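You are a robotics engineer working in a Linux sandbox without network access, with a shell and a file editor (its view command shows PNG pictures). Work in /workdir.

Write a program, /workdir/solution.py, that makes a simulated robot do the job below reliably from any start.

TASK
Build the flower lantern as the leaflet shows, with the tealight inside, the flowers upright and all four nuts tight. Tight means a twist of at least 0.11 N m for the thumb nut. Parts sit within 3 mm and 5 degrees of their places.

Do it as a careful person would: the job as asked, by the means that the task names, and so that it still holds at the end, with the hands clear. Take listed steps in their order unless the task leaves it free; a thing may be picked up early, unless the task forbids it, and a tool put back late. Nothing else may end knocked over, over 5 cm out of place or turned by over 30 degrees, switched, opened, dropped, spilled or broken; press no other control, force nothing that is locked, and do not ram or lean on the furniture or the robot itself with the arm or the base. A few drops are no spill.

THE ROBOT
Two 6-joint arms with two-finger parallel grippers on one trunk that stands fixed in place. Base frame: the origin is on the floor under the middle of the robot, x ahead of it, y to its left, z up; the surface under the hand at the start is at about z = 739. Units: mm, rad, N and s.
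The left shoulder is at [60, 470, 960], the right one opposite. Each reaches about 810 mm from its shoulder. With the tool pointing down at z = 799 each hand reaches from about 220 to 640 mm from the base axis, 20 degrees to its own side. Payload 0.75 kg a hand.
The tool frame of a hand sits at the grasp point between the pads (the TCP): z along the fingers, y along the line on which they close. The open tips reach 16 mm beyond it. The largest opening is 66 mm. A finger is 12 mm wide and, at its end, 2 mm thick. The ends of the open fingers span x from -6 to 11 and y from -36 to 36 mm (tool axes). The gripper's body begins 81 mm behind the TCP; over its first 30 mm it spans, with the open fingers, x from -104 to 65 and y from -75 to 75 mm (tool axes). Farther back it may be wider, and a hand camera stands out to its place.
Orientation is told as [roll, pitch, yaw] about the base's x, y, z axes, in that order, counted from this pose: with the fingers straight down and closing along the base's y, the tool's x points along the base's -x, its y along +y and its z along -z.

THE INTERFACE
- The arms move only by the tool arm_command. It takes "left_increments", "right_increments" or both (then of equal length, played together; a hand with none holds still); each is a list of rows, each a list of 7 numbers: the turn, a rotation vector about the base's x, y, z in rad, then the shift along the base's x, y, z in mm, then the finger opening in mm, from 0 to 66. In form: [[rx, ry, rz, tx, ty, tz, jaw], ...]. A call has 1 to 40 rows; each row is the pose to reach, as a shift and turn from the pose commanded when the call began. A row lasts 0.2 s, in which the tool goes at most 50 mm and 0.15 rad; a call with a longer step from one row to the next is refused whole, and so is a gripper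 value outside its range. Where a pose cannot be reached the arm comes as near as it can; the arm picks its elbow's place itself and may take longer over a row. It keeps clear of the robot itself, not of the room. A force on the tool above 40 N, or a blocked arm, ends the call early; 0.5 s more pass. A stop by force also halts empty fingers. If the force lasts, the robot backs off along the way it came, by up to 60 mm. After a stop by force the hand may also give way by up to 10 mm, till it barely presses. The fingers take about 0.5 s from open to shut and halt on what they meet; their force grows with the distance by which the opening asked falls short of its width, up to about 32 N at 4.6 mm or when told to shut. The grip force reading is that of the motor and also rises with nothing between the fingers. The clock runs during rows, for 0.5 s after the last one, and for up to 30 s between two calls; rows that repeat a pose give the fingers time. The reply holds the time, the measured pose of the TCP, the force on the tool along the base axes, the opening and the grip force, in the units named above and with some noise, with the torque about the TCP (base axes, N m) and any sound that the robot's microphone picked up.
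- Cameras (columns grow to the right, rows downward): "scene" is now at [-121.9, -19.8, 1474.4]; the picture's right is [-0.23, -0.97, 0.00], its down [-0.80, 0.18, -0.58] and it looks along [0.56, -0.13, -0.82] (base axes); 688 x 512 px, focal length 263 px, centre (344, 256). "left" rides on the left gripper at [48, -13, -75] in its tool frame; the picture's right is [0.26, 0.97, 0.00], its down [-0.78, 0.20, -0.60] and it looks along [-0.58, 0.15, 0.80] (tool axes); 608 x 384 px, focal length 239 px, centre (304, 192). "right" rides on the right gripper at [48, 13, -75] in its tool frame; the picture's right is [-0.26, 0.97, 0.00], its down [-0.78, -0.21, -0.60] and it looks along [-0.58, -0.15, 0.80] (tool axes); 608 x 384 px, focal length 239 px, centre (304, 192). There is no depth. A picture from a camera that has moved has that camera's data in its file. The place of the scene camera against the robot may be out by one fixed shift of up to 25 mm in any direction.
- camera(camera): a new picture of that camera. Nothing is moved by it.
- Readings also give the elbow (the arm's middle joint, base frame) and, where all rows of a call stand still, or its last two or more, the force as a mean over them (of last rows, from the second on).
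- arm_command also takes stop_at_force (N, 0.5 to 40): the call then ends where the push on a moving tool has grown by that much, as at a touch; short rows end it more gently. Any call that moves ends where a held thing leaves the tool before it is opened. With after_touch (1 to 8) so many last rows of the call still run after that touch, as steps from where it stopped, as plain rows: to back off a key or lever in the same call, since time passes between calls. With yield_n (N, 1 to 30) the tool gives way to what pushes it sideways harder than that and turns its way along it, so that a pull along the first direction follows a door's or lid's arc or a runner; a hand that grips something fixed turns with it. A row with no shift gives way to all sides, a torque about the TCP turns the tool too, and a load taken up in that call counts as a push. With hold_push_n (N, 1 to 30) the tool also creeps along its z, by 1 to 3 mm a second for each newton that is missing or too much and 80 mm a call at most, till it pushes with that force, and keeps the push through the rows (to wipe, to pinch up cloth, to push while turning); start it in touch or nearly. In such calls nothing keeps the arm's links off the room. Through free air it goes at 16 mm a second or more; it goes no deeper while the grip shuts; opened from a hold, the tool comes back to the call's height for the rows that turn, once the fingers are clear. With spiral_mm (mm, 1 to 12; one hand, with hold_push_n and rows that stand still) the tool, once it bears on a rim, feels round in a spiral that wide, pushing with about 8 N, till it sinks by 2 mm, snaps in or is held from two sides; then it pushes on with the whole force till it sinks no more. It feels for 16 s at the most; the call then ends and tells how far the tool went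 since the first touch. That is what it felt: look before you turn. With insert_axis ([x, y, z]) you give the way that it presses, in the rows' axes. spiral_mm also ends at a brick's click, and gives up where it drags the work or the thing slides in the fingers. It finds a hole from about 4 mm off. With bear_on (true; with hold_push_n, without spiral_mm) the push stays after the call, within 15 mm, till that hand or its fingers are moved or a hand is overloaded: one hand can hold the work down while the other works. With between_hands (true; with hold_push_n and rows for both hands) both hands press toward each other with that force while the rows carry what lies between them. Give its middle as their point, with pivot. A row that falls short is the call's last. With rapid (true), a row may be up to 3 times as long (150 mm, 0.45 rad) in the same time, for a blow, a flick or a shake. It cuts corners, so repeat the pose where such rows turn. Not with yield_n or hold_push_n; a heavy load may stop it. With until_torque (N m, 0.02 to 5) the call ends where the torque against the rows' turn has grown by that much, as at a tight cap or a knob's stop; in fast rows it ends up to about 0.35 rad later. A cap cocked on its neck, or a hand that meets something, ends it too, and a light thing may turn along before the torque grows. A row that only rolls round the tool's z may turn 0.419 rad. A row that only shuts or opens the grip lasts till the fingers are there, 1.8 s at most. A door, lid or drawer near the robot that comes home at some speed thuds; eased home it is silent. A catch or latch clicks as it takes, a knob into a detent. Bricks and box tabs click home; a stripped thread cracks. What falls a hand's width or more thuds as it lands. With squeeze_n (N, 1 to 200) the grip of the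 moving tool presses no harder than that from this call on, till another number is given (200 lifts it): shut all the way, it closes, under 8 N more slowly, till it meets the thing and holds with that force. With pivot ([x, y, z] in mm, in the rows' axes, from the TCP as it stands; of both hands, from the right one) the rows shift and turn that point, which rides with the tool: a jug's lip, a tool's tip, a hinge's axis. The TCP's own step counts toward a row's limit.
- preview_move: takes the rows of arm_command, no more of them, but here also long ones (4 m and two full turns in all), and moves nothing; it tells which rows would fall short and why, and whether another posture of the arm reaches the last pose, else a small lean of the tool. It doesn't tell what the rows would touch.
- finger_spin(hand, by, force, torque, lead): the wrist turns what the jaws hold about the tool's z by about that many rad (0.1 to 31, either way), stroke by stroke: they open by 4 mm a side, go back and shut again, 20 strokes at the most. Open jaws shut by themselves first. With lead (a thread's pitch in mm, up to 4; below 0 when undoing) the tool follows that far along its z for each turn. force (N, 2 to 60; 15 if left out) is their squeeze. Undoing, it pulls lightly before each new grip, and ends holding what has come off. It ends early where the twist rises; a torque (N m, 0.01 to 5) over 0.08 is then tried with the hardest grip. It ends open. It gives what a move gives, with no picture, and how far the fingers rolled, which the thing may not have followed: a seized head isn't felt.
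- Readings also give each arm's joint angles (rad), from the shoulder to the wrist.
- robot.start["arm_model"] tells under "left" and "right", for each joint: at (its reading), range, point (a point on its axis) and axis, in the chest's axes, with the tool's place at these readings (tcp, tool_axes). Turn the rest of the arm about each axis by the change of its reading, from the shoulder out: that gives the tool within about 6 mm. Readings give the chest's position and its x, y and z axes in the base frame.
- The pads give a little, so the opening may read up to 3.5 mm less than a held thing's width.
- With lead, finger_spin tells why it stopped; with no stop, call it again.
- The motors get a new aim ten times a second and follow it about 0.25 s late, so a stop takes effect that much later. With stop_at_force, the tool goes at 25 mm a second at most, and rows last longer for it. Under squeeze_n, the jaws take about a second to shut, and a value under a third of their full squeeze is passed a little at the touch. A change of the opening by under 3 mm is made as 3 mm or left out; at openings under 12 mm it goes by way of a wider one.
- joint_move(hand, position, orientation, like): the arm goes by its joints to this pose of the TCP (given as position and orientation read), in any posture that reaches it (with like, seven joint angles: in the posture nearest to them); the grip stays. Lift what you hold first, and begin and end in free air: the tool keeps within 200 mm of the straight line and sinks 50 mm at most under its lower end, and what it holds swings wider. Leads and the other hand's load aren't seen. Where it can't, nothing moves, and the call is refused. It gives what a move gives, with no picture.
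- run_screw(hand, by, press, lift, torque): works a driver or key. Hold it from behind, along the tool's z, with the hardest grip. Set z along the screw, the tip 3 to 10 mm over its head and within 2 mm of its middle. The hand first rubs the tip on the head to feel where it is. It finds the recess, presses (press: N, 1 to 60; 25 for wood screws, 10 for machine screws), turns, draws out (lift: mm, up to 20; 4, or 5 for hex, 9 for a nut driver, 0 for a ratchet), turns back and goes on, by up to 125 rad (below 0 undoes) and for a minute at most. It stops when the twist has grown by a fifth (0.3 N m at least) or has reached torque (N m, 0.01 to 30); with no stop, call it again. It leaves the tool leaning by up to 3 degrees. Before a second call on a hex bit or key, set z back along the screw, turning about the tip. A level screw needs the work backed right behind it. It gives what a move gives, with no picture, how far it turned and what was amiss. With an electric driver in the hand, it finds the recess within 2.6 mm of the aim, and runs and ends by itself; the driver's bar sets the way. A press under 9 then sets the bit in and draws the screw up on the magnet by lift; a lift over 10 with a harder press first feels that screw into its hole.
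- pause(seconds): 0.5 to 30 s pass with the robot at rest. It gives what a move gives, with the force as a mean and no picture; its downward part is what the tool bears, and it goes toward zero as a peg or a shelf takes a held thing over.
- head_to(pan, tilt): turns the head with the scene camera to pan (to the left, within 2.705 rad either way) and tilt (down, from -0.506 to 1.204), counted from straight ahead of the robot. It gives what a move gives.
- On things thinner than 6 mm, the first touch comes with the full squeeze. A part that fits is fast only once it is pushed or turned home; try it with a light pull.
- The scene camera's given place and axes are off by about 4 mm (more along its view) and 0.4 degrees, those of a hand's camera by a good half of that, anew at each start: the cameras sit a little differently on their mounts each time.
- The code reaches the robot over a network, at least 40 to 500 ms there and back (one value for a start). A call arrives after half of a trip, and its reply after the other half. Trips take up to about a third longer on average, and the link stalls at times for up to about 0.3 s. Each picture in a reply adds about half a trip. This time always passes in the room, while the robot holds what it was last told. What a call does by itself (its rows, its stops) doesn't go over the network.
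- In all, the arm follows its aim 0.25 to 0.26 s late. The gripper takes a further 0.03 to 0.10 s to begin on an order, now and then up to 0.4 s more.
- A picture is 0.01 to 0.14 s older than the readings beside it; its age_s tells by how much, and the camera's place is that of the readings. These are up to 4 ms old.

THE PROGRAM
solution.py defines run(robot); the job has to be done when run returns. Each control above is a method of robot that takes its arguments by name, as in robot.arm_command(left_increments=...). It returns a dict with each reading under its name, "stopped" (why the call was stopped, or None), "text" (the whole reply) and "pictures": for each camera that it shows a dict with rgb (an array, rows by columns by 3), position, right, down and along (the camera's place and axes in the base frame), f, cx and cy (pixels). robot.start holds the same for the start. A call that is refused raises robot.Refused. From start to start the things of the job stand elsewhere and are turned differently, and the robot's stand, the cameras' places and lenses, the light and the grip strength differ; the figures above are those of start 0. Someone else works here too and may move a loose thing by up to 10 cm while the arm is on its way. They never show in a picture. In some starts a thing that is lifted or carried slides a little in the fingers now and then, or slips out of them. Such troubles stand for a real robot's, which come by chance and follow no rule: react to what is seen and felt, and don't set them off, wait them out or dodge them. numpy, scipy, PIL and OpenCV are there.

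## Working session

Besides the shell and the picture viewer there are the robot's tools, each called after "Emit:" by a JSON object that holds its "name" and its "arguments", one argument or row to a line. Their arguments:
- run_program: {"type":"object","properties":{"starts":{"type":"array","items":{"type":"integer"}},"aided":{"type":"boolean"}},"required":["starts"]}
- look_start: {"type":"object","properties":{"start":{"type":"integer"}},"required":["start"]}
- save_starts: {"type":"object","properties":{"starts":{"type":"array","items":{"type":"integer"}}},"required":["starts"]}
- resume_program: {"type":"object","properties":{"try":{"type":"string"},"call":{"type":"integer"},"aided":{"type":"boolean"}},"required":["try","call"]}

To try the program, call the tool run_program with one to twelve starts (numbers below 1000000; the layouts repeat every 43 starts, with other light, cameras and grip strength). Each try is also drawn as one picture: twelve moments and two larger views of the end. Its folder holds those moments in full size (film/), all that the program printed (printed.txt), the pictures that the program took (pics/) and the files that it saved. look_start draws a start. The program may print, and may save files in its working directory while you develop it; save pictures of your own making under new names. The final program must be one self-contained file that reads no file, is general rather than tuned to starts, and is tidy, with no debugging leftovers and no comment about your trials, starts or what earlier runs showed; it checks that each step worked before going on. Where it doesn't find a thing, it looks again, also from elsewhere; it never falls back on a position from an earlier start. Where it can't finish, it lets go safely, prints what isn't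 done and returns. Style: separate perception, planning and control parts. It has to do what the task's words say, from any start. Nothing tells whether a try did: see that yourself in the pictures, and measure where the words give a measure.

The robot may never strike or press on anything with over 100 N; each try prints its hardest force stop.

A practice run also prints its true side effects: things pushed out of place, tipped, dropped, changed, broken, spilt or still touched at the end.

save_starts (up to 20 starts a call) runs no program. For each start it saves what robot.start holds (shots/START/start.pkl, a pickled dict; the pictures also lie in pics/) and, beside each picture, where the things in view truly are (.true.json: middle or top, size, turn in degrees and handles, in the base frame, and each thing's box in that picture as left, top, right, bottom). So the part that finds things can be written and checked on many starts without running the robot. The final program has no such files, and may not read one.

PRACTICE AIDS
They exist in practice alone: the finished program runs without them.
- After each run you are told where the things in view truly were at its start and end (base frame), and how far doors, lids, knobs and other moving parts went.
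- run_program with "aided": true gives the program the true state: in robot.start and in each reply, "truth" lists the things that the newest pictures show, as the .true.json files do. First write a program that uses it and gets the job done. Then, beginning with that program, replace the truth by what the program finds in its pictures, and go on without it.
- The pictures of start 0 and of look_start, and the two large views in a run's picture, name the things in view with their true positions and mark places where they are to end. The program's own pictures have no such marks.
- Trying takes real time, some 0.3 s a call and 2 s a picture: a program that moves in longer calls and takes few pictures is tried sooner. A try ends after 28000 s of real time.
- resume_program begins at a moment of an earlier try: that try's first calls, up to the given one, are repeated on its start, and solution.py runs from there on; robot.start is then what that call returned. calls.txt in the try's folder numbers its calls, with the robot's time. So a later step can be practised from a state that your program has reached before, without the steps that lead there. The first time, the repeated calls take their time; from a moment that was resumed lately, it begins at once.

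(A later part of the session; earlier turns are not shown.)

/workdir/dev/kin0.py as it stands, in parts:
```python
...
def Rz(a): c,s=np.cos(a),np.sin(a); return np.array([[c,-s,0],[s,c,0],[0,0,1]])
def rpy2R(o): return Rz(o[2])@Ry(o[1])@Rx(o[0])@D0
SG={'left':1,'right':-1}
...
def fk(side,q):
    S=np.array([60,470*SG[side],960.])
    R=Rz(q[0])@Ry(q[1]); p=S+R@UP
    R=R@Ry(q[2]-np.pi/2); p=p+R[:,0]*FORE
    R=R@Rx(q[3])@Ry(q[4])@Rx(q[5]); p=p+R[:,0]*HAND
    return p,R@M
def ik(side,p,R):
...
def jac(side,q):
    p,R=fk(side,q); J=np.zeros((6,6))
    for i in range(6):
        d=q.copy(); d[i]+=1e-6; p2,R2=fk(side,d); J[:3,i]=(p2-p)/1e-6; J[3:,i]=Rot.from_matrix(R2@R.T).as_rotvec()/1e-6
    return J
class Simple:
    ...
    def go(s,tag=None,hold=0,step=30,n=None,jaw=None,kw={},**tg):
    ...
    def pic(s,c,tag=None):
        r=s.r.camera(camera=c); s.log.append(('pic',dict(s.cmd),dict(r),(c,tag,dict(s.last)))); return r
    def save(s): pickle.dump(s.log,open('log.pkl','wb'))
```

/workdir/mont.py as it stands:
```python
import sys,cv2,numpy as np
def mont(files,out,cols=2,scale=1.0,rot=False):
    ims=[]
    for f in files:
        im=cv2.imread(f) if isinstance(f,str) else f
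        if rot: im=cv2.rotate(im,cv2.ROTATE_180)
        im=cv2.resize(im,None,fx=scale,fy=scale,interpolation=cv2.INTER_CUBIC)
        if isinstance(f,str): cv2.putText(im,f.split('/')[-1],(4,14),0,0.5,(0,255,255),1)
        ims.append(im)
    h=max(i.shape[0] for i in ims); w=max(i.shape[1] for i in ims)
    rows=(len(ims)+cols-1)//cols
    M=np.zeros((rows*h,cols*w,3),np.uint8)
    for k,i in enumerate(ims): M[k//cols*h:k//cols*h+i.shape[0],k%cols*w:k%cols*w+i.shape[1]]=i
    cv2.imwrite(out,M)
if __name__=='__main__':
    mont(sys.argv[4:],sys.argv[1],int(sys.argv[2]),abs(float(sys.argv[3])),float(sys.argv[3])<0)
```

```bash
cd /workdir; cat >> dev/kin0.py <<'E'
def rows_to(S,k,poses,jaw=None):
    p0,R0=S.cmd[k]
    if jaw is not None: S.jaw[k]=jaw
    rows=[[float(v) for v in np.r_[Rot.from_matrix(R@R0.T).as_rotvec(),p-p0]]+[float(S.jaw[k])] for p,R in poses]
    S.cmd[k]=poses[-1]; return rows
def play(S,tag=None,**seq):
    a={k+'_increments':rows_to(S,k,v) for k,v in seq.items()}
    r=S.r.arm_command(**a); S.last=r; S.log.append(('go',dict(S.cmd),dict(r),tag))
    if r['stopped']: print('STOP',r['stopped'])
    return r
def read(S,k): return np.array(S.last[k+'_position']),rpy2R(S.last[k+'_orientation'])
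def look_pose(side,eye,target,roll=0):
    """tool pose whose camera is at eye and sees target above the fingertips"""
    s=SG[side]; c=np.array([48,-13*s,-75.]); d=np.array([-0.33,0.087*s,0.94]); d/=np.linalg.norm(d)
    v=np.array(target,float)-eye; v/=np.linalg.norm(v)
    R0=rpy2R([0,0,roll]); a=R0@d; ax=np.cross(a,v); R=Rot.from_rotvec(ax/np.linalg.norm(ax)*np.arccos(a@v)).as_matrix()@R0
    return eye-R@c,R
E
cat > solution.py <<'E'
import sys; sys.path.insert(0,'/workdir/dev')
from kin0 import *
def run(robot):
    S=Simple(robot); rng=np.random.default_rng(0)
    S.go(right=([330,-380,1000],rpy2R([0,0,0])),hold=2)
    k='left'
    p0=np.array([330,10,905.]); R0=rpy2R([0,0,-0.6])
    S.go(left=(p0,R0),hold=2)
    D=np.array([5,20,10,6,7,5])*1e-3
    for name,amps,rep in [('none',[],1),('d1',[1.6,1.4,1.2,1,.8,.6,.4],1),('d2',[1.4,1.2,1,.8,.6,.4],2),('d3',[2,1.8,1.6,1.4,1.2,1.1,1,.9,.8,.7,.6,.5],1)]:
        for i in range(12):
            p=p0+rng.uniform(-4,4,3); q=ik(k,p,R0); seq=[]
            for j,a in enumerate(amps): seq+=[fk(k,q+D*a*(-1)**j)]*rep
            seq+=[(p,R0)]*2
            play(S,tag=(name,),left=seq); S.pic(k,name)
        for i in range(3):
            play(S,tag=(name+'hold',),left=[(p,R0)]*5); S.pic(k,name+'hold')
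    B=np.array([307,-18,775.])
    for k in ['left','right']:
        n=0
        while n<30:
            R=rpy2R([rng.uniform(-.5,.5),rng.uniform(-.6,.5),-SG[k]*1.0+rng.uniform(-2.2,2.2)])
            d=R@np.array([-0.3+rng.uniform(-.1,.1),SG[k]*0.087+rng.uniform(-.2,.2),0.95]); eye=B-d*rng.uniform(190,300); p=eye-R@np.array([48,-13*SG[k],-75.])
            q=ik(k,p,R)
            if q is None or q[2]<0.35 or abs(q[5])>2.6 or q[4]<0.3 or abs(q[3])>1.3 or p[2]<905 or p[0]<200: continue
            if n and abs(q[5]-ik(k,*S.cmd[k])[5])>1.5: continue
            S.go(**{k:(p,R)},hold=3); S.pic(k,'orbit'); n+=1
        S.go(**{k:([330,380*SG[k],1000],rpy2R([0,0,-SG[k]*0.5]))},hold=2)
    S.save()
E
```

```text
(no output)
```

Emit:
{"name": "run_program", "arguments": {
  "starts": [3],
  "aided": true
}}

```text
start 3: the program crashed; ended at 126 s after 93 calls; force stops 0; side effects: none; picture: runs/007_start3/film.png
truly, at the start (base frame, mm): lantern base middle [307.0, -18.0, 809.0], turned -99.0 degrees; battery tealight middle [523.0, 37.0, 769.0], turned 12.0 degrees; lantern roof middle [302.0, 166.0, 771.0], turned -19.0 degrees; grooved post middle [475.0, 255.0, 796.0], turned -90.0 degrees; flower pane middle [445.0, -140.0, 793.0], turned 0.0 degrees; grooved post middle [475.0, 183.0, 796.0], turned -90.0 degrees; flower pane middle [445.0, -196.0, 793.0], turned 0.0 degrees; grooved post middle [400.0, 255.0, 796.0], turned -90.0 degrees; flower pane middle [445.0, -252.0, 793.0], turned 0.0 degrees; grooved post middle [400.0, 183.0, 796.0], turned -90.0 degrees; flower pane middle [445.0, -308.0, 793.0], turned 0.0 degrees; thumb nut middle [337.0, -199.0, 756.0], turned -39.0 degrees; thumb nut middle [433.0, -44.0, 756.0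], turned 175.0 degrees; thumb nut middle [536.0, -246.0, 752.0], turned -30.0 degrees; lantern making board middle [375.0, -20.0, 752.0], turned -90.0 degrees; grey silicone mat middle [478.0, -3.0, 741.0], turned 180.0 degrees
truly, at the end (base frame, mm): lantern base middle [307.0, -18.0, 809.0], turned -99.0 degrees; battery tealight middle [523.0, 37.0, 769.0], turned 12.0 degrees; lantern roof middle [302.0, 166.0, 771.0], turned -19.0 degrees; grooved post middle [475.0, 255.0, 796.0], turned -90.0 degrees; flower pane middle [445.0, -140.0, 793.0], turned 0.0 degrees; grooved post middle [475.0, 183.0, 796.0], turned -90.0 degrees; flower pane middle [445.0, -196.0, 793.0], turned 0.0 degrees; grooved post middle [400.0, 255.0, 796.0], turned -90.0 degrees; flower pane middle [445.0, -252.0, 793.0], turned 0.0 degrees; grooved post middle [400.0, 183.0, 796.0], turned -90.0 degrees; flower pane middle [445.0, -308.0, 793.0], turned 0.0 degrees; thumb nut middle [337.0, -199.0, 756.0], turned -39.0 degrees; thumb nut middle [433.0, -44.0, 756.0], turned 175.0 degrees; thumb nut middle [504.0, -323.0, 757.0], turned 21.0 degrees; thumb nut middle [536.0, -246.0, 752.0], turned -30.0 degrees; lantern making board middle [375.0, -20.0, 752.0], turned -90.0 degrees
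Traceback (most recent call last):
  File "solution.py", line 15, in run
    play(S,tag=(name,),left=seq); S.pic(k,name)
    ~~~~^^^^^^^^^^^^^^^^^^^^^^^^
  File "/workdir/dev/kin0.py", line 61, in play
    r=S.r.arm_command(**a); S.last=r; S.log.append(('go',dict(S.cmd),dict(r),tag))
Refused: row 2 steps farther than a row can; nothing moved
```

```bash
cd /workdir; sed -i 's/D=np.array(\[5,20,10,6,7,5\])/D=np.array([5,20,-10,6,-7,5])/' solution.py; python3 - <<'E'
s=open('/workdir/solution.py').read()
s=s.replace("def run(robot):\n    S=Simple(robot); rng","def run(robot):\n    S=Simple(robot)\n    try: body(S)\n    finally: S.save()\ndef body(S):\n    rng").replace("    S.save()\n","") 
s=s.replace("    finally:","    finally: S.save()",1) if 'finally: S.save()' not in s else s
open('/workdir/solution.py','w').write(s)
E
head -12 solution.py
```

```text
import sys; sys.path.insert(0,'/workdir/dev')
from kin0 import *
def run(robot):
    S=Simple(robot)
    try: body(S)
    finally: S.save()
def body(S):
    rng=np.random.default_rng(0)
    S.go(right=([330,-380,1000],rpy2R([0,0,0])),hold=2)
    k='left'
    p0=np.array([330,10,905.]); R0=rpy2R([0,0,-0.6])
    S.go(left=(p0,R0),hold=2)
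```

Emit:
{"name": "run_program", "arguments": {
  "starts": [3],
  "aided": true
}}

```text
start 3: the program ran to its end; ended at 386 s after 244 calls; force stops 0; side effects: none; picture: runs/008_start3/film.png
truly, at the start (base frame, mm): lantern base middle [307.0, -18.0, 809.0], turned -99.0 degrees; battery tealight middle [523.0, 37.0, 769.0], turned 12.0 degrees; lantern roof middle [302.0, 166.0, 771.0], turned -19.0 degrees; grooved post middle [475.0, 255.0, 796.0], turned -90.0 degrees; flower pane middle [445.0, -140.0, 793.0], turned 0.0 degrees; grooved post middle [475.0, 183.0, 796.0], turned -90.0 degrees; flower pane middle [445.0, -196.0, 793.0], turned 0.0 degrees; grooved post middle [400.0, 255.0, 796.0], turned -90.0 degrees; flower pane middle [445.0, -252.0, 793.0], turned 0.0 degrees; grooved post middle [400.0, 183.0, 796.0], turned -90.0 degrees; flower pane middle [445.0, -308.0, 793.0], turned 0.0 degrees; thumb nut middle [337.0, -199.0, 756.0], turned -39.0 degrees; thumb nut middle [433.0, -44.0, 756.0], turned 175.0 degrees; thumb nut middle [536.0, -246.0, 752.0], turned -30.0 degrees; lantern making board middle [375.0, -20.0, 752.0], turned -90.0 degrees; grey silicone mat middle [478.0, -3.0, 741.0], turned 180.0 degrees
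truly, at the end (base frame, mm): lantern base middle [307.0, -18.0, 809.0], turned -99.0 degrees; battery tealight middle [523.0, 37.0, 769.0], turned 12.0 degrees; lantern roof middle [302.0, 166.0, 771.0], turned -19.0 degrees; grooved post middle [475.0, 255.0, 796.0], turned -90.0 degrees; flower pane middle [445.0, -140.0, 793.0], turned 0.0 degrees; grooved post middle [475.0, 183.0, 796.0], turned -90.0 degrees; flower pane middle [445.0, -196.0, 793.0], turned 0.0 degrees; grooved post middle [400.0, 255.0, 796.0], turned -90.0 degrees; flower pane middle [445.0, -252.0, 793.0], turned 0.0 degrees; grooved post middle [400.0, 183.0, 796.0], turned -90.0 degrees; flower pane middle [445.0, -308.0, 793.0], turned 0.0 degrees; thumb nut middle [337.0, -199.0, 756.0], turned -39.0 degrees; thumb nut middle [433.0, -44.0, 756.0], turned 175.0 degrees; thumb nut middle [504.0, -323.0, 757.0], turned 21.0 degrees; thumb nut middle [536.0, -246.0, 752.0], turned -30.0 degrees; large blue mat middle [305.0, -510.0, 740.0], turned 174.0 degrees
```

```bash
cd /workdir; cat > /tmp/an.py <<'E'
import sys; sys.path.insert(0,'/workdir/dev')
from kin0 import *
np.set_printoptions(precision=1,suppress=True,linewidth=200)
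L=pickle.load(open(sys.argv[1]+'/log.pkl','rb'))
k='left'; from collections import defaultdict
G=defaultdict(list)
for kind,cmd,r,tag in L:
    if kind!='go' or not tag: continue
    qc=ik(k,*cmd[k]); q=ik(k,np.array(r[k+'_position']),rpy2R(r[k+'_orientation']))
    G[tag[0]].append(np.r_[1000*(qc-q),cmd[k][0]-r[k+'_position'],1000*Rot.from_matrix(cmd[k][1]@rpy2R(r[k+'_orientation']).T).as_rotvec(),r[k+'_ft_force']])
for n,v in G.items():
    v=np.array(v); print(n)
    if 'hold' in n or n=='d2': print(v)
    else: print(v.mean(0)); print(v.std(0))
E
python3 /tmp/an.py runs/008_start3; cd runs/008_start3/pics; ls *.png | wc -l; python3 /workdir/mont.py /tmp/a.png 3 1 $(ls *.png | tail -60 | awk 'NR%5==0')
```

```text
none
[ -4.4  -4.2 -18.7   9.1   6.8  -4.4   1.3  -3.4   7.7  -9.4 -15.9  -1.7  -0.4   0.6  -0.4]
[ 1.9 11.3  7.   0.8  4.   2.   1.2  1.   5.3  7.9  5.2  1.2  3.1  5.   1.2]
nonehold
[[ -4.4  -1.3 -14.9   9.3   8.3  -5.    0.7  -2.1   5.1  -2.1 -11.9  -1.    1.6  -1.9   0.5]
 [ -4.3  -0.7 -17.   10.6   9.3  -5.1   1.1  -2.2   5.4  -1.8 -13.3  -1.   -0.1  -0.5  -0.8]
 [ -4.2  -0.2 -18.2  10.6  10.1  -5.1   1.2  -2.3   5.5  -1.8 -13.3  -1.    0.9  -0.2   0.4]]
d1
[ -3.8  -6.2 -24.7   8.7  13.7  -2.2   1.7  -3.5  10.5 -10.5 -16.1  -3.2   0.7  -1.2  -0.7]
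[0.9 8.8 5.5 1.2 3.4 1.1 0.6 0.8 3.5 6.2 4.  1.  2.5 4.2 1. ]
d1hold
[[ -5.3  -9.3 -25.6   8.6  12.3  -1.9   1.3  -4.5  12.4 -15.2 -18.7  -5.   -1.3   2.3  -1.2]
 [ -4.9  -9.1 -24.5   9.1  12.4  -3.6   1.4  -4.1  12.  -13.8 -18.4  -3.   -1.1   1.7  -0.3]
 [ -5.1  -9.6 -21.9  10.   10.7  -3.9   1.3  -3.8  11.5 -13.  -19.   -3.    0.    0.3  -1.2]]
d2
[[ -2.9  -3.9 -26.6   8.8  16.9   0.4   2.   -3.1   9.9  -7.3 -14.4  -5.    1.6  -3.   -0.3]
 [ -2.6  -2.3 -29.4  10.6  18.8  -3.4   2.5  -2.8   9.9  -5.7 -15.5  -1.    1.9  -2.9  -0.4]
 [ -2.2  -4.  -20.7   8.5   6.6  -0.6   2.5  -3.2   8.3 -11.3 -16.5  -3.   -2.3   2.3  -1. ]
 [ -2.7  -5.4 -24.2  10.9  11.5   0.4   2.7  -3.2  10.  -10.2 -18.5  -5.    2.9  -3.9   0.4]
 [ -5.4  -4.6 -22.3   7.1   7.   -6.7   1.   -4.6   9.  -13.5 -16.2   0.    0.5  -0.9  -0.4]
 [ -3.8   3.9 -30.5   7.8  14.7  -4.1   1.8  -4.    6.9  -6.2 -12.7  -1.   -2.9   5.2  -1.1]
 [ -5.1  -1.2 -25.4   8.6  12.9  -7.7   1.2  -4.    8.1  -7.4 -14.3   1.   -1.2   1.4  -0.6]
 [ -2.8  -1.4 -26.3   9.5  14.3  -5.4   2.3  -3.1   8.5  -6.6 -14.9   1.   -0.3   0.6  -1.1]
 [ -2.9  -0.9 -23.    8.8  12.4  -5.5   1.9  -2.8   7.2  -5.4 -13.2   1.   -2.    3.8  -1.2]
 [ -2.7  -6.  -27.9  11.1  10.3  -3.8   3.4  -4.3  11.4 -14.7 -21.5  -1.   -0.8  -0.1  -0.8]
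 [ -2.5  -3.8 -20.1   7.6   7.6  -3.    2.1  -3.2   7.9 -10.2 -14.9  -1.    0.2   0.5   0.1]
 [ -3.3  -1.4 -21.    6.    9.7  -2.3   1.2  -3.2   6.9  -7.9 -11.6  -2.   -0.5   0.3  -0.3]]
d2hold
[[ -3.9  -0.9 -21.2   7.9  10.3  -3.1   1.2  -3.1   6.7  -6.2 -12.7  -2.    1.1   0.    0. ]
 [ -3.6  -1.  -20.8   7.9   9.9  -2.9   1.3  -3.    6.6  -6.2 -12.7  -2.   -0.1   0.7  -0.7]
 [ -3.6  -0.8 -20.3   7.9   9.3  -2.9   1.3  -3.    6.4  -6.2 -12.7  -2.    0.8   0.6  -0.7]]
d3
[ -3.1  -7.1 -24.2   8.9  12.9  -2.1   2.1  -3.4  10.9 -11.4 -16.8  -2.6   0.1  -0.2  -0.8]
[1.2 4.4 3.7 1.2 3.7 2.8 0.7 0.6 2.4 4.7 2.5 2.3 1.6 2.7 0.6]
d3hold
[[ -3.5  -9.6 -23.4   8.5  10.5  -2.2   2.2  -4.   12.  -15.2 -18.7  -3.    1.7  -4.2  -0.1]
 [ -4.3  -9.4 -23.5  10.3  11.1  -3.3   2.1  -3.9  11.9 -13.5 -19.8  -3.    1.7  -2.6   0.1]
 [ -4.2  -9.5 -22.3  10.3  10.   -3.2   2.1  -3.8  11.6 -13.5 -19.8  -3.    1.5  -1.3  -0.5]]
123
```

View /tmp/a.png

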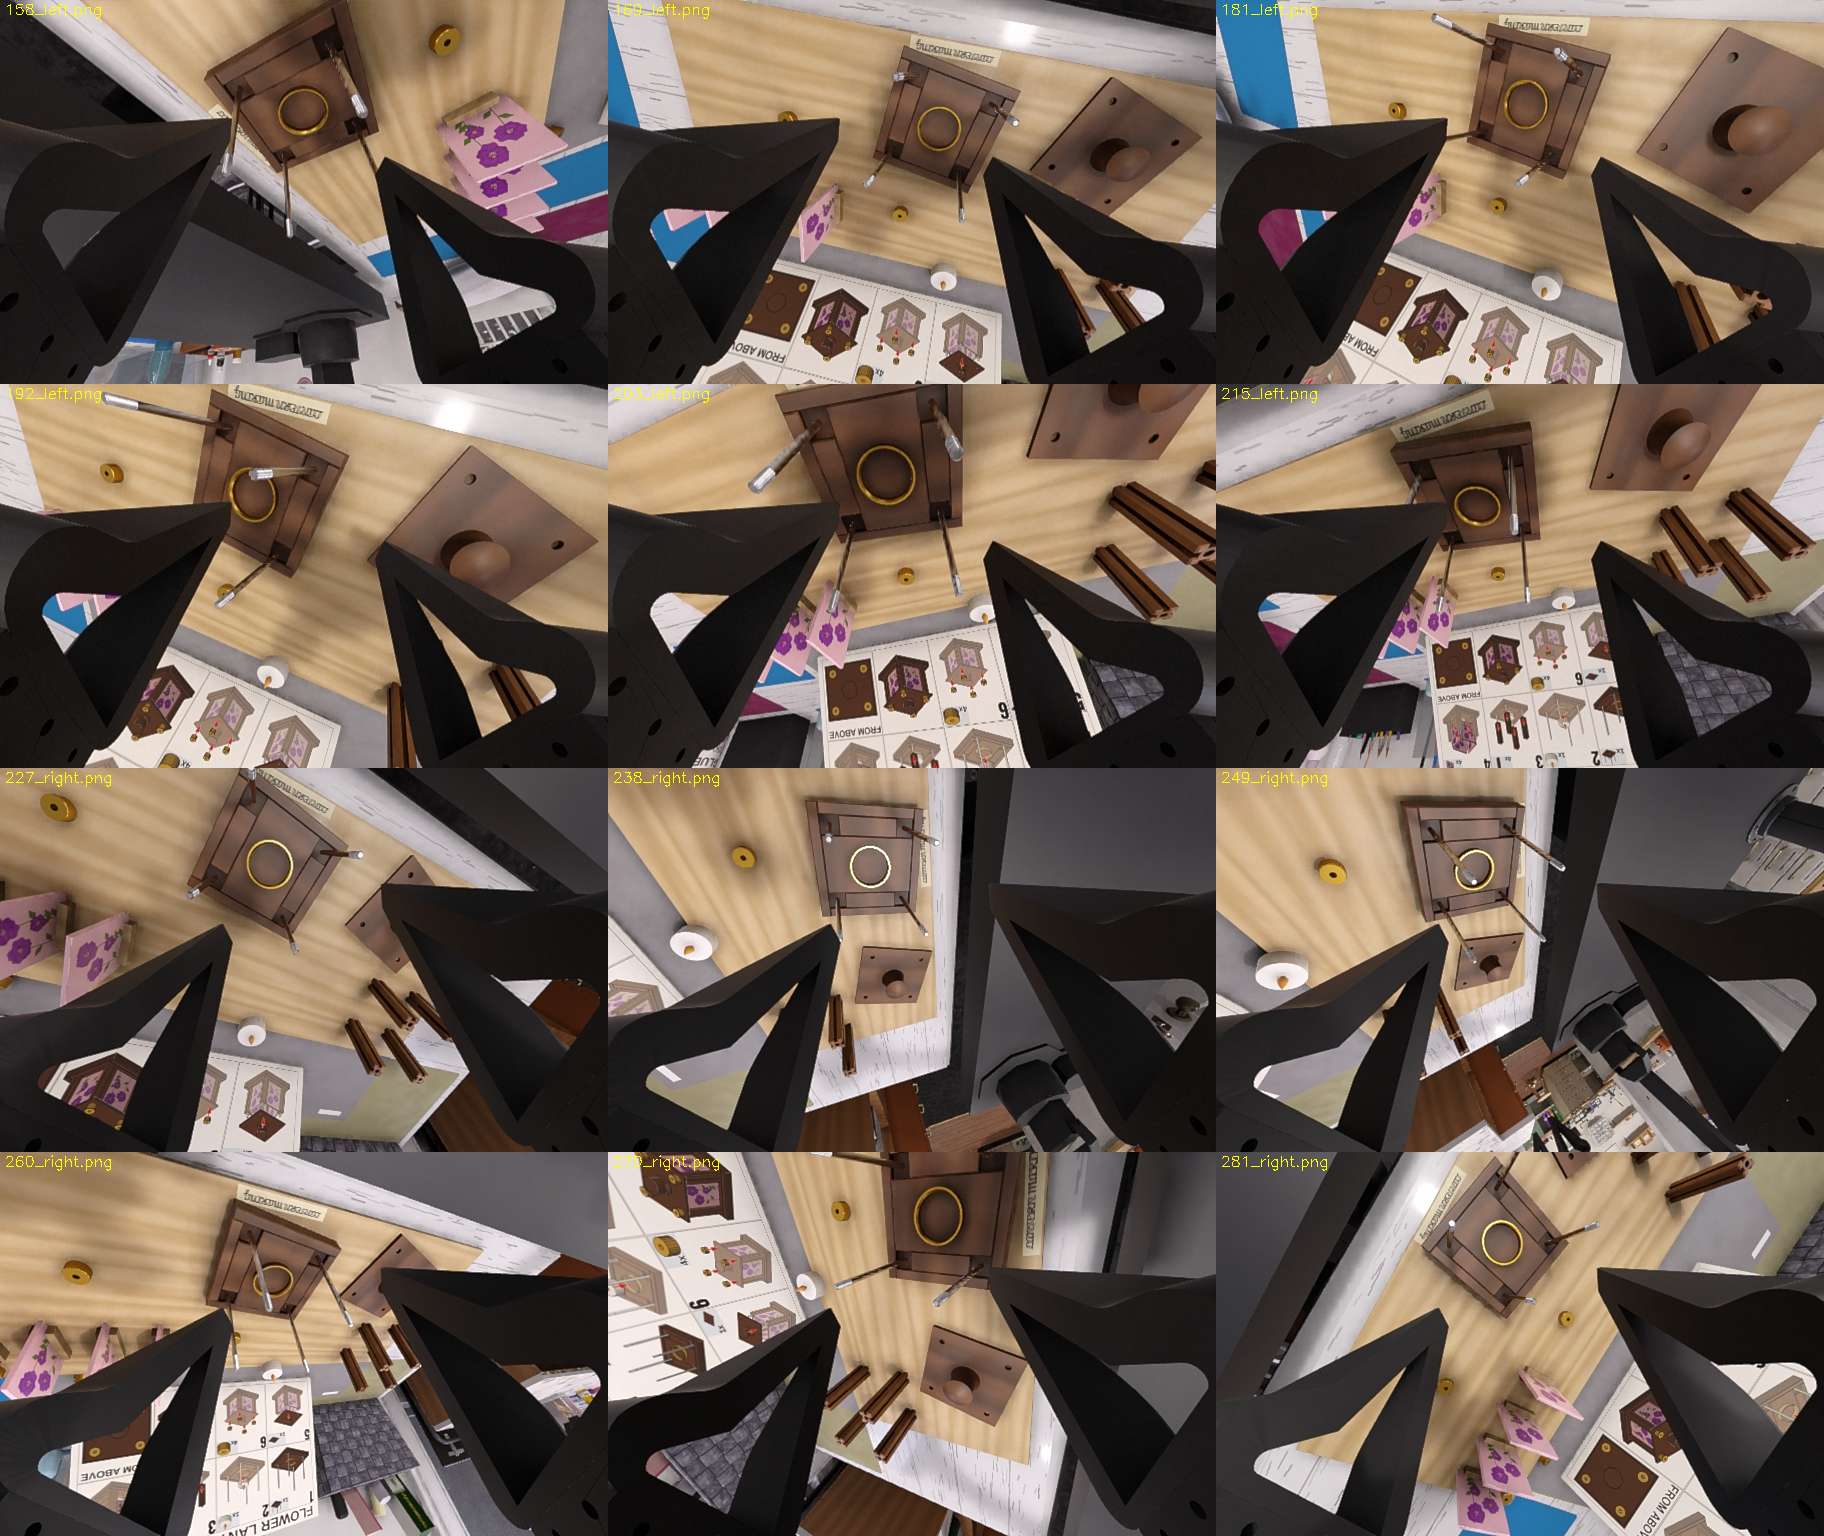

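```bash
cd /workdir; cat > dev/sfm.py <<'E'
import sys; sys.path.insert(0,'/workdir/dev')
from kin0 import *
import cv2, scipy.sparse as sp, scipy.sparse.linalg as spl
def load(run):
    L=pickle.load(open(run+'/log.pkl','rb')); V=[]
    for kind,cmd,r,tag in L:
        if kind=='pic':
            c=tag[0]; P=r['pictures'][c]; last=tag[2]
            V.append(dict(side=c,tag=tag[1],rgb=P['rgb'],C=np.array(P['position']),R=np.array([P['right'],P['down'],P['along']]).T,f=P['f'],cx=P['cx'],cy=P['cy'],
               p=np.array(last[c+'_position']),Rt=rpy2R(last[c+'_orientation']),last={k:v for k,v in last.items() if k not in('pictures','text')},cmd=cmd[c]))
    for v in V:
        u,_,w=np.linalg.svd(v['R']); v['R']=u@w
    return V
def sfm(V):
    sift=cv2.SIFT_create(3000,contrastThreshold=0.012,enable_precise_upscale=True)
    masks={}
    for s in SG:
        st=[v['rgb'].mean(2) for v in V if v['side']==s]
        if st: masks[s]=cv2.erode((np.percentile(st,85,axis=0)>90).astype(np.uint8),np.ones((13,13)))
    for v in V:
        g=cv2.cvtColor(v['rgb'],cv2.COLOR_RGB2GRAY); kp,d=sift.detectAndCompute(g,masks[v['side']])
        v['uv']=np.array([k.pt for k in kp])+0.5; d=np.sqrt(d/d.sum(1,keepdims=True)); v['d']=d.astype(np.float32)
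        v['n']=(v['uv']-[v['cx'],v['cy']])/v['f']
    par={}
    def find(a):
        while par.setdefault(a,a)!=a: par[a]=par[par[a]]; a=par[a]
        return a
    for i,a in enumerate(V):
        for j in range(i+1,len(V)):
            b=V[j]
            S=a['d']@b['d'].T; o=np.argpartition(-S,1,axis=1)[:,:2]; r=np.arange(len(S)); d1=np.sqrt(np.maximum(0,2-2*S[r,o[:,0]])); d2=np.sqrt(np.maximum(0,2-2*S[r,o[:,1]]))
            ok=(d1<0.72*d2)&(S.argmax(0)[o[:,0]]==r); ia=r[ok]; ib=o[ok,0]
            if len(ia)<15: continue
            E,m=cv2.findEssentialMat(a['n'][ia],b['n'][ib],np.eye(3),cv2.RANSAC,0.999,0.7/240)
            if m is None or m.sum()<14: continue
            for x,y in zip(ia[m[:,0]>0],ib[m[:,0]>0]): par[find((i,x))]=find((j,y))
    T={}
    for a in list(par): T.setdefault(find(a),[]).append(a)
    T=[t for t in T.values() if len(t)>=3 and len(set(i for i,_ in t))==len(t)]
    X=[];obs=[]
    for t in T:
        A=np.zeros((3,3));b=np.zeros(3);ds=[]
        for i,x in t:
            d=V[i]['R']@np.r_[V[i]['n'][x],1]; d/=np.linalg.norm(d); P=np.eye(3)-np.outer(d,d); A+=P; b+=P@V[i]['C']; ds.append(d)
        ds=np.array(ds)
        if (ds@ds.T).min()>np.cos(0.15):
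            d=ds[0]
            if len(t)<10 or d[2]>-0.3: continue
            x0=V[t[0][0]]['C']+d*(750-V[t[0][0]]['C'][2])/d[2]
        else: x0=np.linalg.solve(A,b)
        e=[(x0-V[i]['C'])@d/np.linalg.norm(x0-V[i]['C']) for (i,x),d in zip(t,ds)]
        if min(e)<np.cos(0.12) or np.linalg.norm(x0-V[t[0][0]]['C'])<80: continue
        for i,x in t: obs.append((i,len(X),*(V[i]['uv'][x]-[V[i]['cx'],V[i]['cy']])))
        X.append(x0)
    X=np.array(X); obs=np.array(obs); ci=obs[:,0].astype(int); pi=obs[:,1].astype(int); uv=obs[:,2:]
    C=np.array([v['C'] for v in V]); R=np.array([v['R'] for v in V]); sd=np.array([v['side']=='right' for v in V]).astype(int)
    K=np.array([[V[list(sd).index(s)]['f'] if s in sd else 240,0,0,0] for s in (0,1)],float); K0=K.copy()
    n=len(V); N=6*n+8+3*len(X); print('tracks',len(X),'obs',len(obs))
    for it in range(40):
        Y=np.einsum('nji,nj->ni',R[ci],X[pi]-C[ci]); x=Y[:,:2]/Y[:,2:]; k=K[sd[ci]]; r2=(x*x).sum(1,keepdims=True)
        res=k[:,:1]*x*(1+k[:,3:]*r2)+k[:,1:3]-uv; e=np.linalg.norm(res,axis=1); c=max(0.5,10*0.7**it); w=np.sqrt(1/(1+(e/c)**2))/0.3
        Jy=np.zeros((len(Y),2,3)); Jy[:,0,0]=Jy[:,1,1]=1; Jy[:,:,2]=-x; Jy*=(k[:,0]/Y[:,2])[:,None,None]
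        JX=Jy@R[ci].transpose(0,2,1); Jr=np.cross(JX,(X[pi]-C[ci])[:,None,:])
        Jk=np.stack([x,np.tile([1,0],(len(x),1)),np.tile([0,1],(len(x),1)),k[:,:1]*x*r2],2)
        blk=np.concatenate([-JX,Jr,Jk,JX],2)*w[:,None,None]
        col=np.concatenate([6*ci[:,None]+np.arange(6),6*n+4*sd[ci][:,None]+np.arange(4),6*n+8+3*pi[:,None]+np.arange(3)],1)
        J=sp.csr_matrix((blk.ravel(),(np.repeat(np.arange(2*len(Y)),13),np.repeat(col,2,0).ravel())),shape=(2*len(Y),N))
        pw=np.r_[np.tile([1/10]*3+[1/0.1]*3,n),[1/20,1/20,1/20,1]*2,np.full(3*len(X),1/300)]
        pr=np.r_[np.concatenate([np.r_[C[i]-v['C'],Rot.from_matrix(R[i]@v['R'].T).as_rotvec()] for i,v in enumerate(V)]),(K-K0).ravel(),np.zeros(3*len(X))]
        H=(J.T@J+sp.diags(pw**2)).tocsr(); g=-(J.T@(res*w[:,None]).ravel())-pw**2*pr
        m=6*n+8; Hpp=H[m:,m:].tobsr((3,3)); Hi=sp.bsr_matrix((np.linalg.inv(Hpp.data),Hpp.indices,Hpp.indptr)); B=H[:m,m:]; BH=B@Hi
        dc=np.linalg.solve(H[:m,:m].toarray()-(BH@B.T).toarray(),g[:m]-BH@g[m:]); dp=Hi@(g[m:]-B.T@dc)
        C+=dc[:6*n].reshape(-1,6)[:,:3]; R=Rot.from_rotvec(dc[:6*n].reshape(-1,6)[:,3:]).as_matrix()@R; K+=dc[6*n:].reshape(2,4); X+=dp.reshape(-1,3)
    print('median err',np.median(e),'K',K,K0[:,0])
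    for i,v in enumerate(V): v['Cs']=C[i]; v['Rs']=R[i]; v['nobs']=int(((ci==i)&(e<1)).sum()); v.pop('d')
    return X,K
if __name__=='__main__':
    V=load(sys.argv[1]); X,K=sfm(V); pickle.dump((V,X,K),open(sys.argv[1]+'/sfm.pkl','wb'))
    np.set_printoptions(precision=1,suppress=True,linewidth=200)
    for v in V[::3]: print(v['side'],v['tag'],v['nobs'],v['Cs']-v['C'],np.degrees(Rot.from_matrix(v['Rs']@v['R'].T).as_rotvec()))
E
time python3 dev/sfm.py runs/008_start3
```

```text
tracks 1562 obs 17518
median err 0.25642943097354587 K [[ 2.39216894e+02  2.00120938e-02 -7.10119481e-02  8.73367295e-04]
 [ 2.39353835e+02 -9.52294664e-02 -1.36950146e-02  3.05574694e-04]] [239.1 239.1]
left none 143 [ 0.4 -2.2 -2.2] [ 1.4 -1.8  0.4]
left none 149 [ 0.1 -2.1 -2.1] [ 1.4 -1.8  0.3]
left none 152 [-0.2 -2.3 -2.2] [ 1.4 -1.8  0.3]
left none 151 [ 0.2 -2.2 -2.1] [ 1.4 -1.8  0.4]
left nonehold 156 [ 0.1 -2.2 -2. ] [ 1.4 -1.8  0.4]
left d1 155 [-0.1 -2.  -2.4] [ 1.4 -1.8  0.3]
left d1 131 [-0.  -2.3 -2.2] [ 1.4 -1.8  0.4]
left d1 148 [ 0.1 -2.1 -1.9] [ 1.4 -1.8  0.4]
left d1 172 [-0.  -2.2 -2.3] [ 1.4 -1.8  0.4]
left d1hold 165 [ 0.2 -2.2 -2.1] [ 1.4 -1.8  0.3]
left d2 159 [ 0.1 -2.2 -2.3] [ 1.4 -1.8  0.3]
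left d2 153 [ 0.1 -2.3 -2.4] [ 1.4 -1.8  0.4]
left d2 142 [-0.1 -2.1 -2.5] [ 1.4 -1.8  0.3]
left d2 135 [-0.2 -2.5 -2.4] [ 1.4 -1.8  0.3]
left d2hold 177 [ 0.3 -2.2 -2. ] [ 1.4 -1.8  0.4]
left d3 143 [ 0.  -2.1 -2.4] [ 1.4 -1.8  0.2]
left d3 126 [-0. -2. -2.] [ 1.3 -1.8  0.2]
left d3 134 [ 0.2 -2.1 -2.2] [ 1.4 -1.8  0.4]
left d3 139 [-0.1 -2.3 -2.3] [ 1.4 -1.8  0.3]
left d3hold 155 [ 0.  -2.3 -2.4] [ 1.4 -1.8  0.3]
left orbit 12 [-2.3  1.1 11.5] [-0.9 -3.1  1.2]
left orbit 8 [ 1.8  1.9 -3.5] [1.  0.6 0.6]
left orbit 150 [-5.  -1.9  8.4] [-1.  -3.1  1.5]
left orbit 111 [ 1.5 -1.5 -2.7] [ 1.9 -1.3  0.6]
left orbit 181 [ 1.8 -2.6  2.4] [ 0.8 -2.1  2.4]
left orbit 94 [ 1.2  1.4 -7.1] [ 2.8 -0.4 -0.6]
left orbit 63 [ 0.9  0.4 -7.3] [ 2.4 -0.7 -0.4]
left orbit 124 [-2.  -2.2  5.1] [-1.1 -1.5 -1.1]
left orbit 94 [-0.6 -2.1 -0.5] [ 0.8 -1.8 -0.1]
left orbit 104 [-0.  -4.1 -0.6] [ 0.9 -2.6  1.2]
right orbit 69 [1.  2.3 3.4] [-0.6  0.8 -1.1]
right orbit 110 [0.6 4.6 3.5] [ 0.5  1.1 -0.4]
right orbit 201 [2.6 7.8 5.4] [ 0.3  1.3 -0.5]
right orbit 41 [ 2.5  6.1 -0.7] [ 0.3  0.8 -0.7]
right orbit 154 [0.5 6.2 4.3] [0.8 1.5 0.1]
right orbit 30 [-2.6  4.9  1.4] [1.1 1.5 0.5]
right orbit 82 [-0.8  6.4  0.5] [0.8 1.3 0.2]
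right orbit 101 [2.3 4.7 3.9] [ 0.4  1.4 -0.5]
right orbit 126 [-2.   6.7  0.7] [0.9 1.6 0.6]
right orbit 164 [-1.4  7.4  2.7] [ 0.6  1.6 -0. ]
real	4m45.741s
user	8m30.636s
sys	0m6.044s
```

```bash
cd /workdir; export OMP_NUM_THREADS=1 OPENBLAS_NUM_THREADS=1; cat > dev/kerr.py <<'E'
import sys; sys.path.insert(0,'/workdir/dev')
from kin0 import *
from scipy.optimize import least_squares
np.set_printoptions(precision=2,suppress=True,linewidth=200)
V,X,K=pickle.load(open('runs/008_start3/sfm.pkl','rb'))
V=[v for i,v in enumerate(V) if v['nobs']>40 and (v['tag']=='orbit' or i%20==0)]
for v in V:
    v['q']=ik(v['side'],v['p'],v['Rt']); v['mc']=v['Rt'].T@(v['C']-v['p']); v['mR']=v['Rt'].T@v['R']
    J=jac(v['side'],v['q']); q=v['q']
    com=v['p']-v['Rt'][:,2]*130
    Jc=J[:3]+np.cross(J[3:].T,com-v['p']).T
    v['g']=-Jc[2]/300
for s in SG: 
    print(s,np.mean([v['mc'] for v in V if v['side']==s],0),np.std([v['mc'] for v in V if v['side']==s],0)); print(np.mean([v['mR'] for v in V if v['side']==s],0).T.round(4).tolist())
def res(x,mode):
    r=[]; G=Rot.from_rotvec(x[:3]/1000).as_matrix(); 
    for v in V:
        y=x[7:25] if v['side']=='left' else x[25:43]
        q=v['q']+y[:6]/1000+(y[6:12]*v['g']/1000 if mode else 0)
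        p,R=fk(v['side'],q); C=p+R@(v['mc']+y[12:15]); Rc=R@Rot.from_rotvec(y[15:18]/1000).as_matrix()@v['mR']
        o=np.array([300,0,800]); Cs=G@(v['Cs']-o)*(1+x[6]/1000)+o+x[3:6]
        r+=list(Cs-C)+list(Rot.from_matrix(G@v['Rs']@Rc.T).as_rotvec()*200)
    pw=np.r_[[.003]*7,([.01]*12+[.15]*3+[.07]*3)*2]
    return np.r_[r,x*pw]
for mode in (0,1):
    o=least_squares(res,np.zeros(43),args=(mode,),loss='soft_l1',f_scale=.5); r=o.fun[:-43].reshape(-1,6); x=o.x
    print('mode',mode,'rms',r.std(0),'med',np.median(abs(r),0)); print(x[:7]); print(x[7:].reshape(2,3,6))
E
time python3 dev/kerr.py
```

```text
left [ 47.75 -12.77 -75.4 ] [0.21 0.19 0.13]
[[0.256, 0.9667, 0.0006], [-0.7759, 0.2058, -0.5964], [-0.5766, 0.1522, 0.8027]]
right [ 47.71  12.8  -74.76] [0.31 0.22 0.21]
[[-0.2561, 0.9667, -0.0], [-0.7759, -0.2056, -0.5964], [-0.5765, -0.1527, 0.8027]]
mode 0 rms [0.26 0.3  0.45 0.17 0.28 0.13] med [0.14 0.16 0.27 0.1  0.15 0.08]
[ 20.43 -38.59   2.38   4.63   4.19   4.9  -18.57]
[[[-20.28   0.22  -0.78  83.69   5.01 -43.91]
  [  0.    -0.    -0.    -0.     0.    -0.  ]
  [ -0.29  -1.5   -1.38  -0.11   0.96  -0.33]]

 [[  9.69  -2.66  -2.92  -1.26 -29.56  11.98]
  [  0.    -0.    -0.     0.     0.     0.  ]
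  [ -1.73   0.11   1.05   2.82   1.19   0.05]]]
mode 1 rms [0.27 0.3  0.41 0.18 0.2  0.13] med [0.17 0.16 0.13 0.12 0.14 0.09]
[ 20.57 -38.22   2.64   4.76   4.45   4.33 -18.84]
[[[-19.7    4.11  -4.83  83.63   4.43 -43.67]
  [ -0.    -2.33   5.01  18.34   2.24   0.  ]
  [ -0.27  -1.52  -1.04   0.15   1.05  -0.31]]

 [[  9.47   2.27  -2.14  -0.97 -30.26  11.51]
  [ -0.    -2.37  -1.53  -2.54   4.1    0.  ]
  [ -1.79   0.07   1.24   2.51   1.2    0.05]]]
real	0m14.217s
user	0m13.946s
sys	0m0.172s
```

```bash
cd /workdir; cat > solution.py <<'E'
import sys; sys.path.insert(0,'/workdir/dev')
from kin0 import *
def run(robot):
    S=Simple(robot)
    try: body(S)
    finally: S.save()
def body(S):
    P={'left':np.array([400,130,905.]),'right':np.array([400,-130,905.])}; R0={'left':rpy2R([0,0,-0.6]),'right':rpy2R([0,0,0.6])}
    S.go(hold=4,**{k:(P[k],R0[k]) for k in SG})
    seq=np.r_[np.arange(1,13),np.arange(11,-13,-1),np.arange(-11,1)]
    for name in ['tan','rad','yaw']:
        for a in seq:
            tg={}
            for k in SG:
                rad=np.array([1,-SG[k],0])/2**.5; tan=np.array([SG[k],1,0])/2**.5
                tg[k]=(P[k]+{'tan':tan*0.25*a,'rad':rad*0.3*a}.get(name,0),Rz(a*0.0015*(name=='yaw'))@R0[k])
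            S.go(tag=(name,a),hold=2,**tg)
    for k in SG: print(S.r.preview_move(**{k+'_increments':[[0,0,0,0,0,10,66],[0,0,0,300,0,10,66]]})['text'])
E
```

```text
(no output)
```

Emit:
{"name": "run_program", "arguments": {
  "starts": [3],
  "aided": true
}}

```text
start 3: the program ran to its end; ended at 198 s after 147 calls; force stops 0; side effects: none; picture: runs/009_start3/film.png
truly, at the start (base frame, mm): lantern base middle [307.0, -18.0, 809.0], turned -99.0 degrees; battery tealight middle [523.0, 37.0, 769.0], turned 12.0 degrees; lantern roof middle [302.0, 166.0, 771.0], turned -19.0 degrees; grooved post middle [475.0, 255.0, 796.0], turned -90.0 degrees; flower pane middle [445.0, -140.0, 793.0], turned 0.0 degrees; grooved post middle [475.0, 183.0, 796.0], turned -90.0 degrees; flower pane middle [445.0, -196.0, 793.0], turned 0.0 degrees; grooved post middle [400.0, 255.0, 796.0], turned -90.0 degrees; flower pane middle [445.0, -252.0, 793.0], turned 0.0 degrees; grooved post middle [400.0, 183.0, 796.0], turned -90.0 degrees; flower pane middle [445.0, -308.0, 793.0], turned 0.0 degrees; thumb nut middle [337.0, -199.0, 756.0], turned -39.0 degrees; thumb nut middle [433.0, -44.0, 756.0], turned 175.0 degrees; thumb nut middle [536.0, -246.0, 752.0], turned -30.0 degrees; lantern making board middle [375.0, -20.0, 752.0], turned -90.0 degrees; grey silicone mat middle [478.0, -3.0, 741.0], turned 180.0 degrees
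truly, at the end (base frame, mm): lantern base middle [307.0, -18.0, 809.0], turned -99.0 degrees; battery tealight middle [523.0, 37.0, 769.0], turned 12.0 degrees; lantern roof middle [302.0, 166.0, 771.0], turned -19.0 degrees; grooved post middle [475.0, 255.0, 796.0], turned -90.0 degrees; flower pane middle [445.0, -140.0, 793.0], turned 0.0 degrees; grooved post middle [475.0, 183.0, 796.0], turned -90.0 degrees; flower pane middle [445.0, -196.0, 793.0], turned 0.0 degrees; grooved post middle [400.0, 255.0, 796.0], turned -90.0 degrees; flower pane middle [445.0, -252.0, 793.0], turned 0.0 degrees; grooved post middle [400.0, 183.0, 796.0], turned -90.0 degrees; flower pane middle [445.0, -308.0, 793.0], turned 0.0 degrees; thumb nut middle [337.0, -199.0, 756.0], turned -39.0 degrees; thumb nut middle [433.0, -44.0, 756.0], turned 175.0 degrees; thumb nut middle [504.0, -323.0, 757.0], turned 21.0 degrees; thumb nut middle [536.0, -246.0, 752.0], turned -30.0 degrees; lantern making board middle [375.0, -20.0, 752.0], turned -90.0 degrees
left hand would fall short: row 2 (row 2: the arm is stretched; short by 161.0 mm and 0.0 rad; no clear posture reaches the last pose from here)
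right hand would fall short: row 2 (row 2: the arm is stretched; short by 161.0 mm and 0.0 rad; no clear posture reaches the last pose from here)
```

```bash
cd /workdir; cat > /tmp/an.py <<'E'
import sys,glob; sys.path.insert(0,'/workdir/dev')
from kin0 import *
np.set_printoptions(precision=1,suppress=True,linewidth=250)
run=sorted(glob.glob('runs/*'))[-1]
L=pickle.load(open(run+'/log.pkl','rb'))
for k in SG:
  p0=np.array(L[1][2][k+'_position']); y0=L[1][2][k+'_orientation'][2]
  rad=np.array([1,-SG[k],0])/2**.5; tan=np.array([SG[k],1,0])/2**.5
  for name in ['tan','rad','yaw']:
    v=[(tag[1],np.array(r[k+'_position'])-p0,r[k+'_orientation'][2]-y0) for kind,cmd,r,tag in L if tag and tag[0]==name]
    print(k,name)
    if k=='left': print(' cmd',np.array([a*{'tan':.25,'rad':.3,'yaw':1.5}[name] for a,_,_ in v]))
    print(' got',np.array([{'tan':p@tan,'rad':p@rad,'yaw':y*1000}[name] for a,p,y in v]))
E
python3 /tmp/an.py
```

```text
left tan
 cmd [ 0.2  0.5  0.8  1.   1.2  1.5  1.8  2.   2.2  2.5  2.8  3.   2.8  2.5  2.2  2.   1.8  1.5  1.2  1.   0.8  0.5  0.2  0.  -0.2 -0.5 -0.8 -1.  -1.2 -1.5 -1.8 -2.  -2.2 -2.5 -2.8 -3.  -2.8 -2.5 -2.2 -2.  -1.8 -1.5 -1.2 -1.  -0.8 -0.5 -0.2  0. ]
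 got [ 1.2  1.3  1.8  2.1  2.5  2.6  4.   4.   4.1  4.4  4.5  5.4  5.5  5.5  5.7  5.7  5.6  5.5  5.4  5.4  5.2  5.2  4.8  4.4  4.3  3.6  3.3  2.9  2.6  2.3  1.9  1.6  1.5  0.9  0.5  0.1  0.1 -0.1 -0.1 -0.1 -0.1 -0.   0.1  1.2  1.3  1.4  1.5  1.5]
left rad
 cmd [ 0.3  0.6  0.9  1.2  1.5  1.8  2.1  2.4  2.7  3.   3.3  3.6  3.3  3.   2.7  2.4  2.1  1.8  1.5  1.2  0.9  0.6  0.3  0.  -0.3 -0.6 -0.9 -1.2 -1.5 -1.8 -2.1 -2.4 -2.7 -3.  -3.3 -3.6 -3.3 -3.  -2.7 -2.4 -2.1 -1.8 -1.5 -1.2 -0.9 -0.6 -0.3  0. ]
 got [ 2.1  2.1  2.1  2.2  2.3  2.5  2.4  2.6  3.   3.3  3.5  4.   4.2  4.2  4.4  4.5  4.4  4.2  4.2  4.   3.8  3.7  3.5  3.   2.3  1.3  1.1  0.9  0.  -0.1 -0.3 -0.4 -0.5 -0.6 -0.7 -1.6 -1.6 -1.8 -1.8 -1.7 -1.6 -1.1 -0.8 -0.6 -0.4 -0.1  0.5  0.6]
left yaw
 cmd [  1.5   3.    4.5   6.    7.5   9.   10.5  12.   13.5  15.   16.5  18.   16.5  15.   13.5  12.   10.5   9.    7.5   6.    4.5   3.    1.5   0.   -1.5  -3.   -4.5  -6.   -7.5  -9.  -10.5 -12.  -13.5 -15.  -16.5 -18.  -16.5 -15.  -13.5 -12.  -10.5
  -9.   -7.5  -6.   -4.5  -3.   -1.5   0. ]
 got [  1.   1.   6.   6.   8.   8.   8.  13.  13.  13.  13.  18.  18.  18.  18.  18.  18.  13.  11.  11.  11.  11.   4.   4.   4.   4.   4.  -3.  -3.  -3.  -5.  -5. -12. -12. -12. -11. -11. -11. -11. -12. -12. -12.  -3.  -3.  -3.  -3.  -3.  -3.]
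right tan
 got [-0.   0.1  0.   0.1  0.2  0.3  0.8  1.1  1.1  1.7  2.4  2.4  2.5  2.5  2.6  2.8  2.8  2.8  2.8  2.8  2.4  2.3  2.3  1.9  1.7  1.5  0.4 -0.1 -0.2 -0.1 -0.1 -0.5 -0.8 -0.9 -1.4 -1.4 -1.5 -1.6 -1.6 -1.8 -1.7 -1.6 -1.6 -1.6 -1.4 -1.3 -0.7 -0.6]
right rad
 got [-1.1 -1.  -1.  -0.8 -0.6 -0.4 -0.4 -0.2  0.1  0.4  0.7  0.6  0.9  1.1  1.2  1.2  1.1  1.1  1.   0.9  1.1  0.8  0.3 -0.5 -0.6 -1.5 -1.7 -1.9 -2.1 -2.3 -2.5 -2.8 -2.8 -3.  -3.3 -3.4 -3.5 -3.7 -3.7 -3.8 -3.7 -3.7 -3.7 -3.5 -3.4 -3.  -2.7 -2.3]
right yaw
 got [  0.   0.   0.   6.   6.   6.   6.   6.  10.  10.  10.  10.  10.  13.  12.  12.  12.  12.   5.   5.   5.   6.   6.   6.  -1.  -1.  -2.  -2.  -7.  -8.  -8.  -8.  -8. -14. -14. -14. -14. -14. -14. -14. -14. -14.  -8.  -8.  -8.  -8.  -8.  -8.]
```

```bash
cd /workdir; cat > dev/world3.py <<'E'
import sys; sys.path.insert(0,'/workdir/dev')
from kin0 import *
import cv2
V,X,K=pickle.load(open('/workdir/runs/008_start3/sfm.pkl','rb'))
x=np.array([20.57,-38.22,2.64,4.76,4.45,4.33,-18.84]); G=Rot.from_rotvec(x[:3]/1000).as_matrix(); o=np.array([300,0,800])
T=lambda P:(P-o)@G.T*(1+x[6]/1000)+o+x[3:6]
for v in V: v['Cw']=T(v['Cs']); v['Rw']=G@v['Rs']
X=T(X)
def proj(v,P):
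    Y=(P-v['Cw'])@v['Rw']; return Y[...,:2]/Y[...,2:]*v['f']+[v['cx']-.5,v['cy']-.5]
def ortho(vs,c,yaw,z,half,res):
    a=np.arange(-half,half,res)+res/2; gx,gy=np.meshgrid(a,-a); P=np.stack([gx,gy,0*gx],-1)@Rz(yaw).T+[c[0],c[1],z]
    out=[]
    for v in vs:
        uv=proj(v,P).astype(np.float32); out.append(cv2.remap(v['rgb'],uv[...,0],uv[...,1],cv2.INTER_CUBIC))
    return np.array(out)
E
cat > /tmp/an.py <<'E'
import sys; sys.path.insert(0,'/workdir/dev')
from world3 import *
m=(abs(X[:,0]-375)<150)&(abs(X[:,1]+20)<320); print(np.histogram(X[m,2],np.arange(735,780,1)))
vs=[v for v in V if v['tag']=='orbit' and v['nobs']>60]
for z in np.arange(760,775,1.):
    O=ortho(vs,(307,-18),np.radians(-9),z,50,.5).astype(float).mean(3); O/=np.median(O,axis=(1,2),keepdims=True); M=np.median(O,0)
    print(z,np.abs(np.diff(M,axis=0)).mean()+np.abs(np.diff(M,axis=1)).mean())
O=np.median(ortho(vs,(307,-18),np.radians(-9),767,70,.15),0)
cv2.imwrite('/tmp/a.png',np.clip(O[...,::-1]*1.8,0,255).astype(np.uint8))
im=cv2.imread('runs/005_start9/pics/023_right.png')[0:160,440:608]; im2=cv2.imread('runs/008_start3/pics/203_left.png')[0:200,130:380]
cv2.imwrite('/tmp/b.png',np.clip(np.hstack([cv2.resize(im,None,fx=5,fy=5,interpolation=cv2.INTER_CUBIC),cv2.resize(im2,None,fx=4,fy=4,interpolation=cv2.INTER_CUBIC)])*1.5,0,255).astype(np.uint8))
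E
python3 /tmp/an.py
```

```text
(array([ 1,  1,  1,  1,  0,  5,  3,  7,  6,  6,  6, 17, 20, 55, 72, 37, 32,
       20, 24, 25, 11, 13,  7,  7,  7, 10,  7, 10,  7, 15, 12, 12, 21, 20,
       24, 15, 11,  6,  6,  5,  4,  2,  1,  0]), array([735, 736, 737, 738, 739, 740, 741, 742, 743, 744, 745, 746, 747,
       748, 749, 750, 751, 752, 753, 754, 755, 756, 757, 758, 759, 760,
       761, 762, 763, 764, 765, 766, 767, 768, 769, 770, 771, 772, 773,
       774, 775, 776, 777, 778, 779]))
760.0 0.027339804391728
761.0 0.027898002202516613
762.0 0.028795162716701968
763.0 0.02941342756243858
764.0 0.030834739625185504
765.0 0.03283851269306108
766.0 0.03616976162836006
767.0 0.04087159201565177
768.0 0.04567097673086709
769.0 0.049196071197078
770.0 0.04961290997448822
771.0 0.049057022270886694
772.0 0.04816815026647628
773.0 0.04809089295630645
774.0 0.04842540942196353
```

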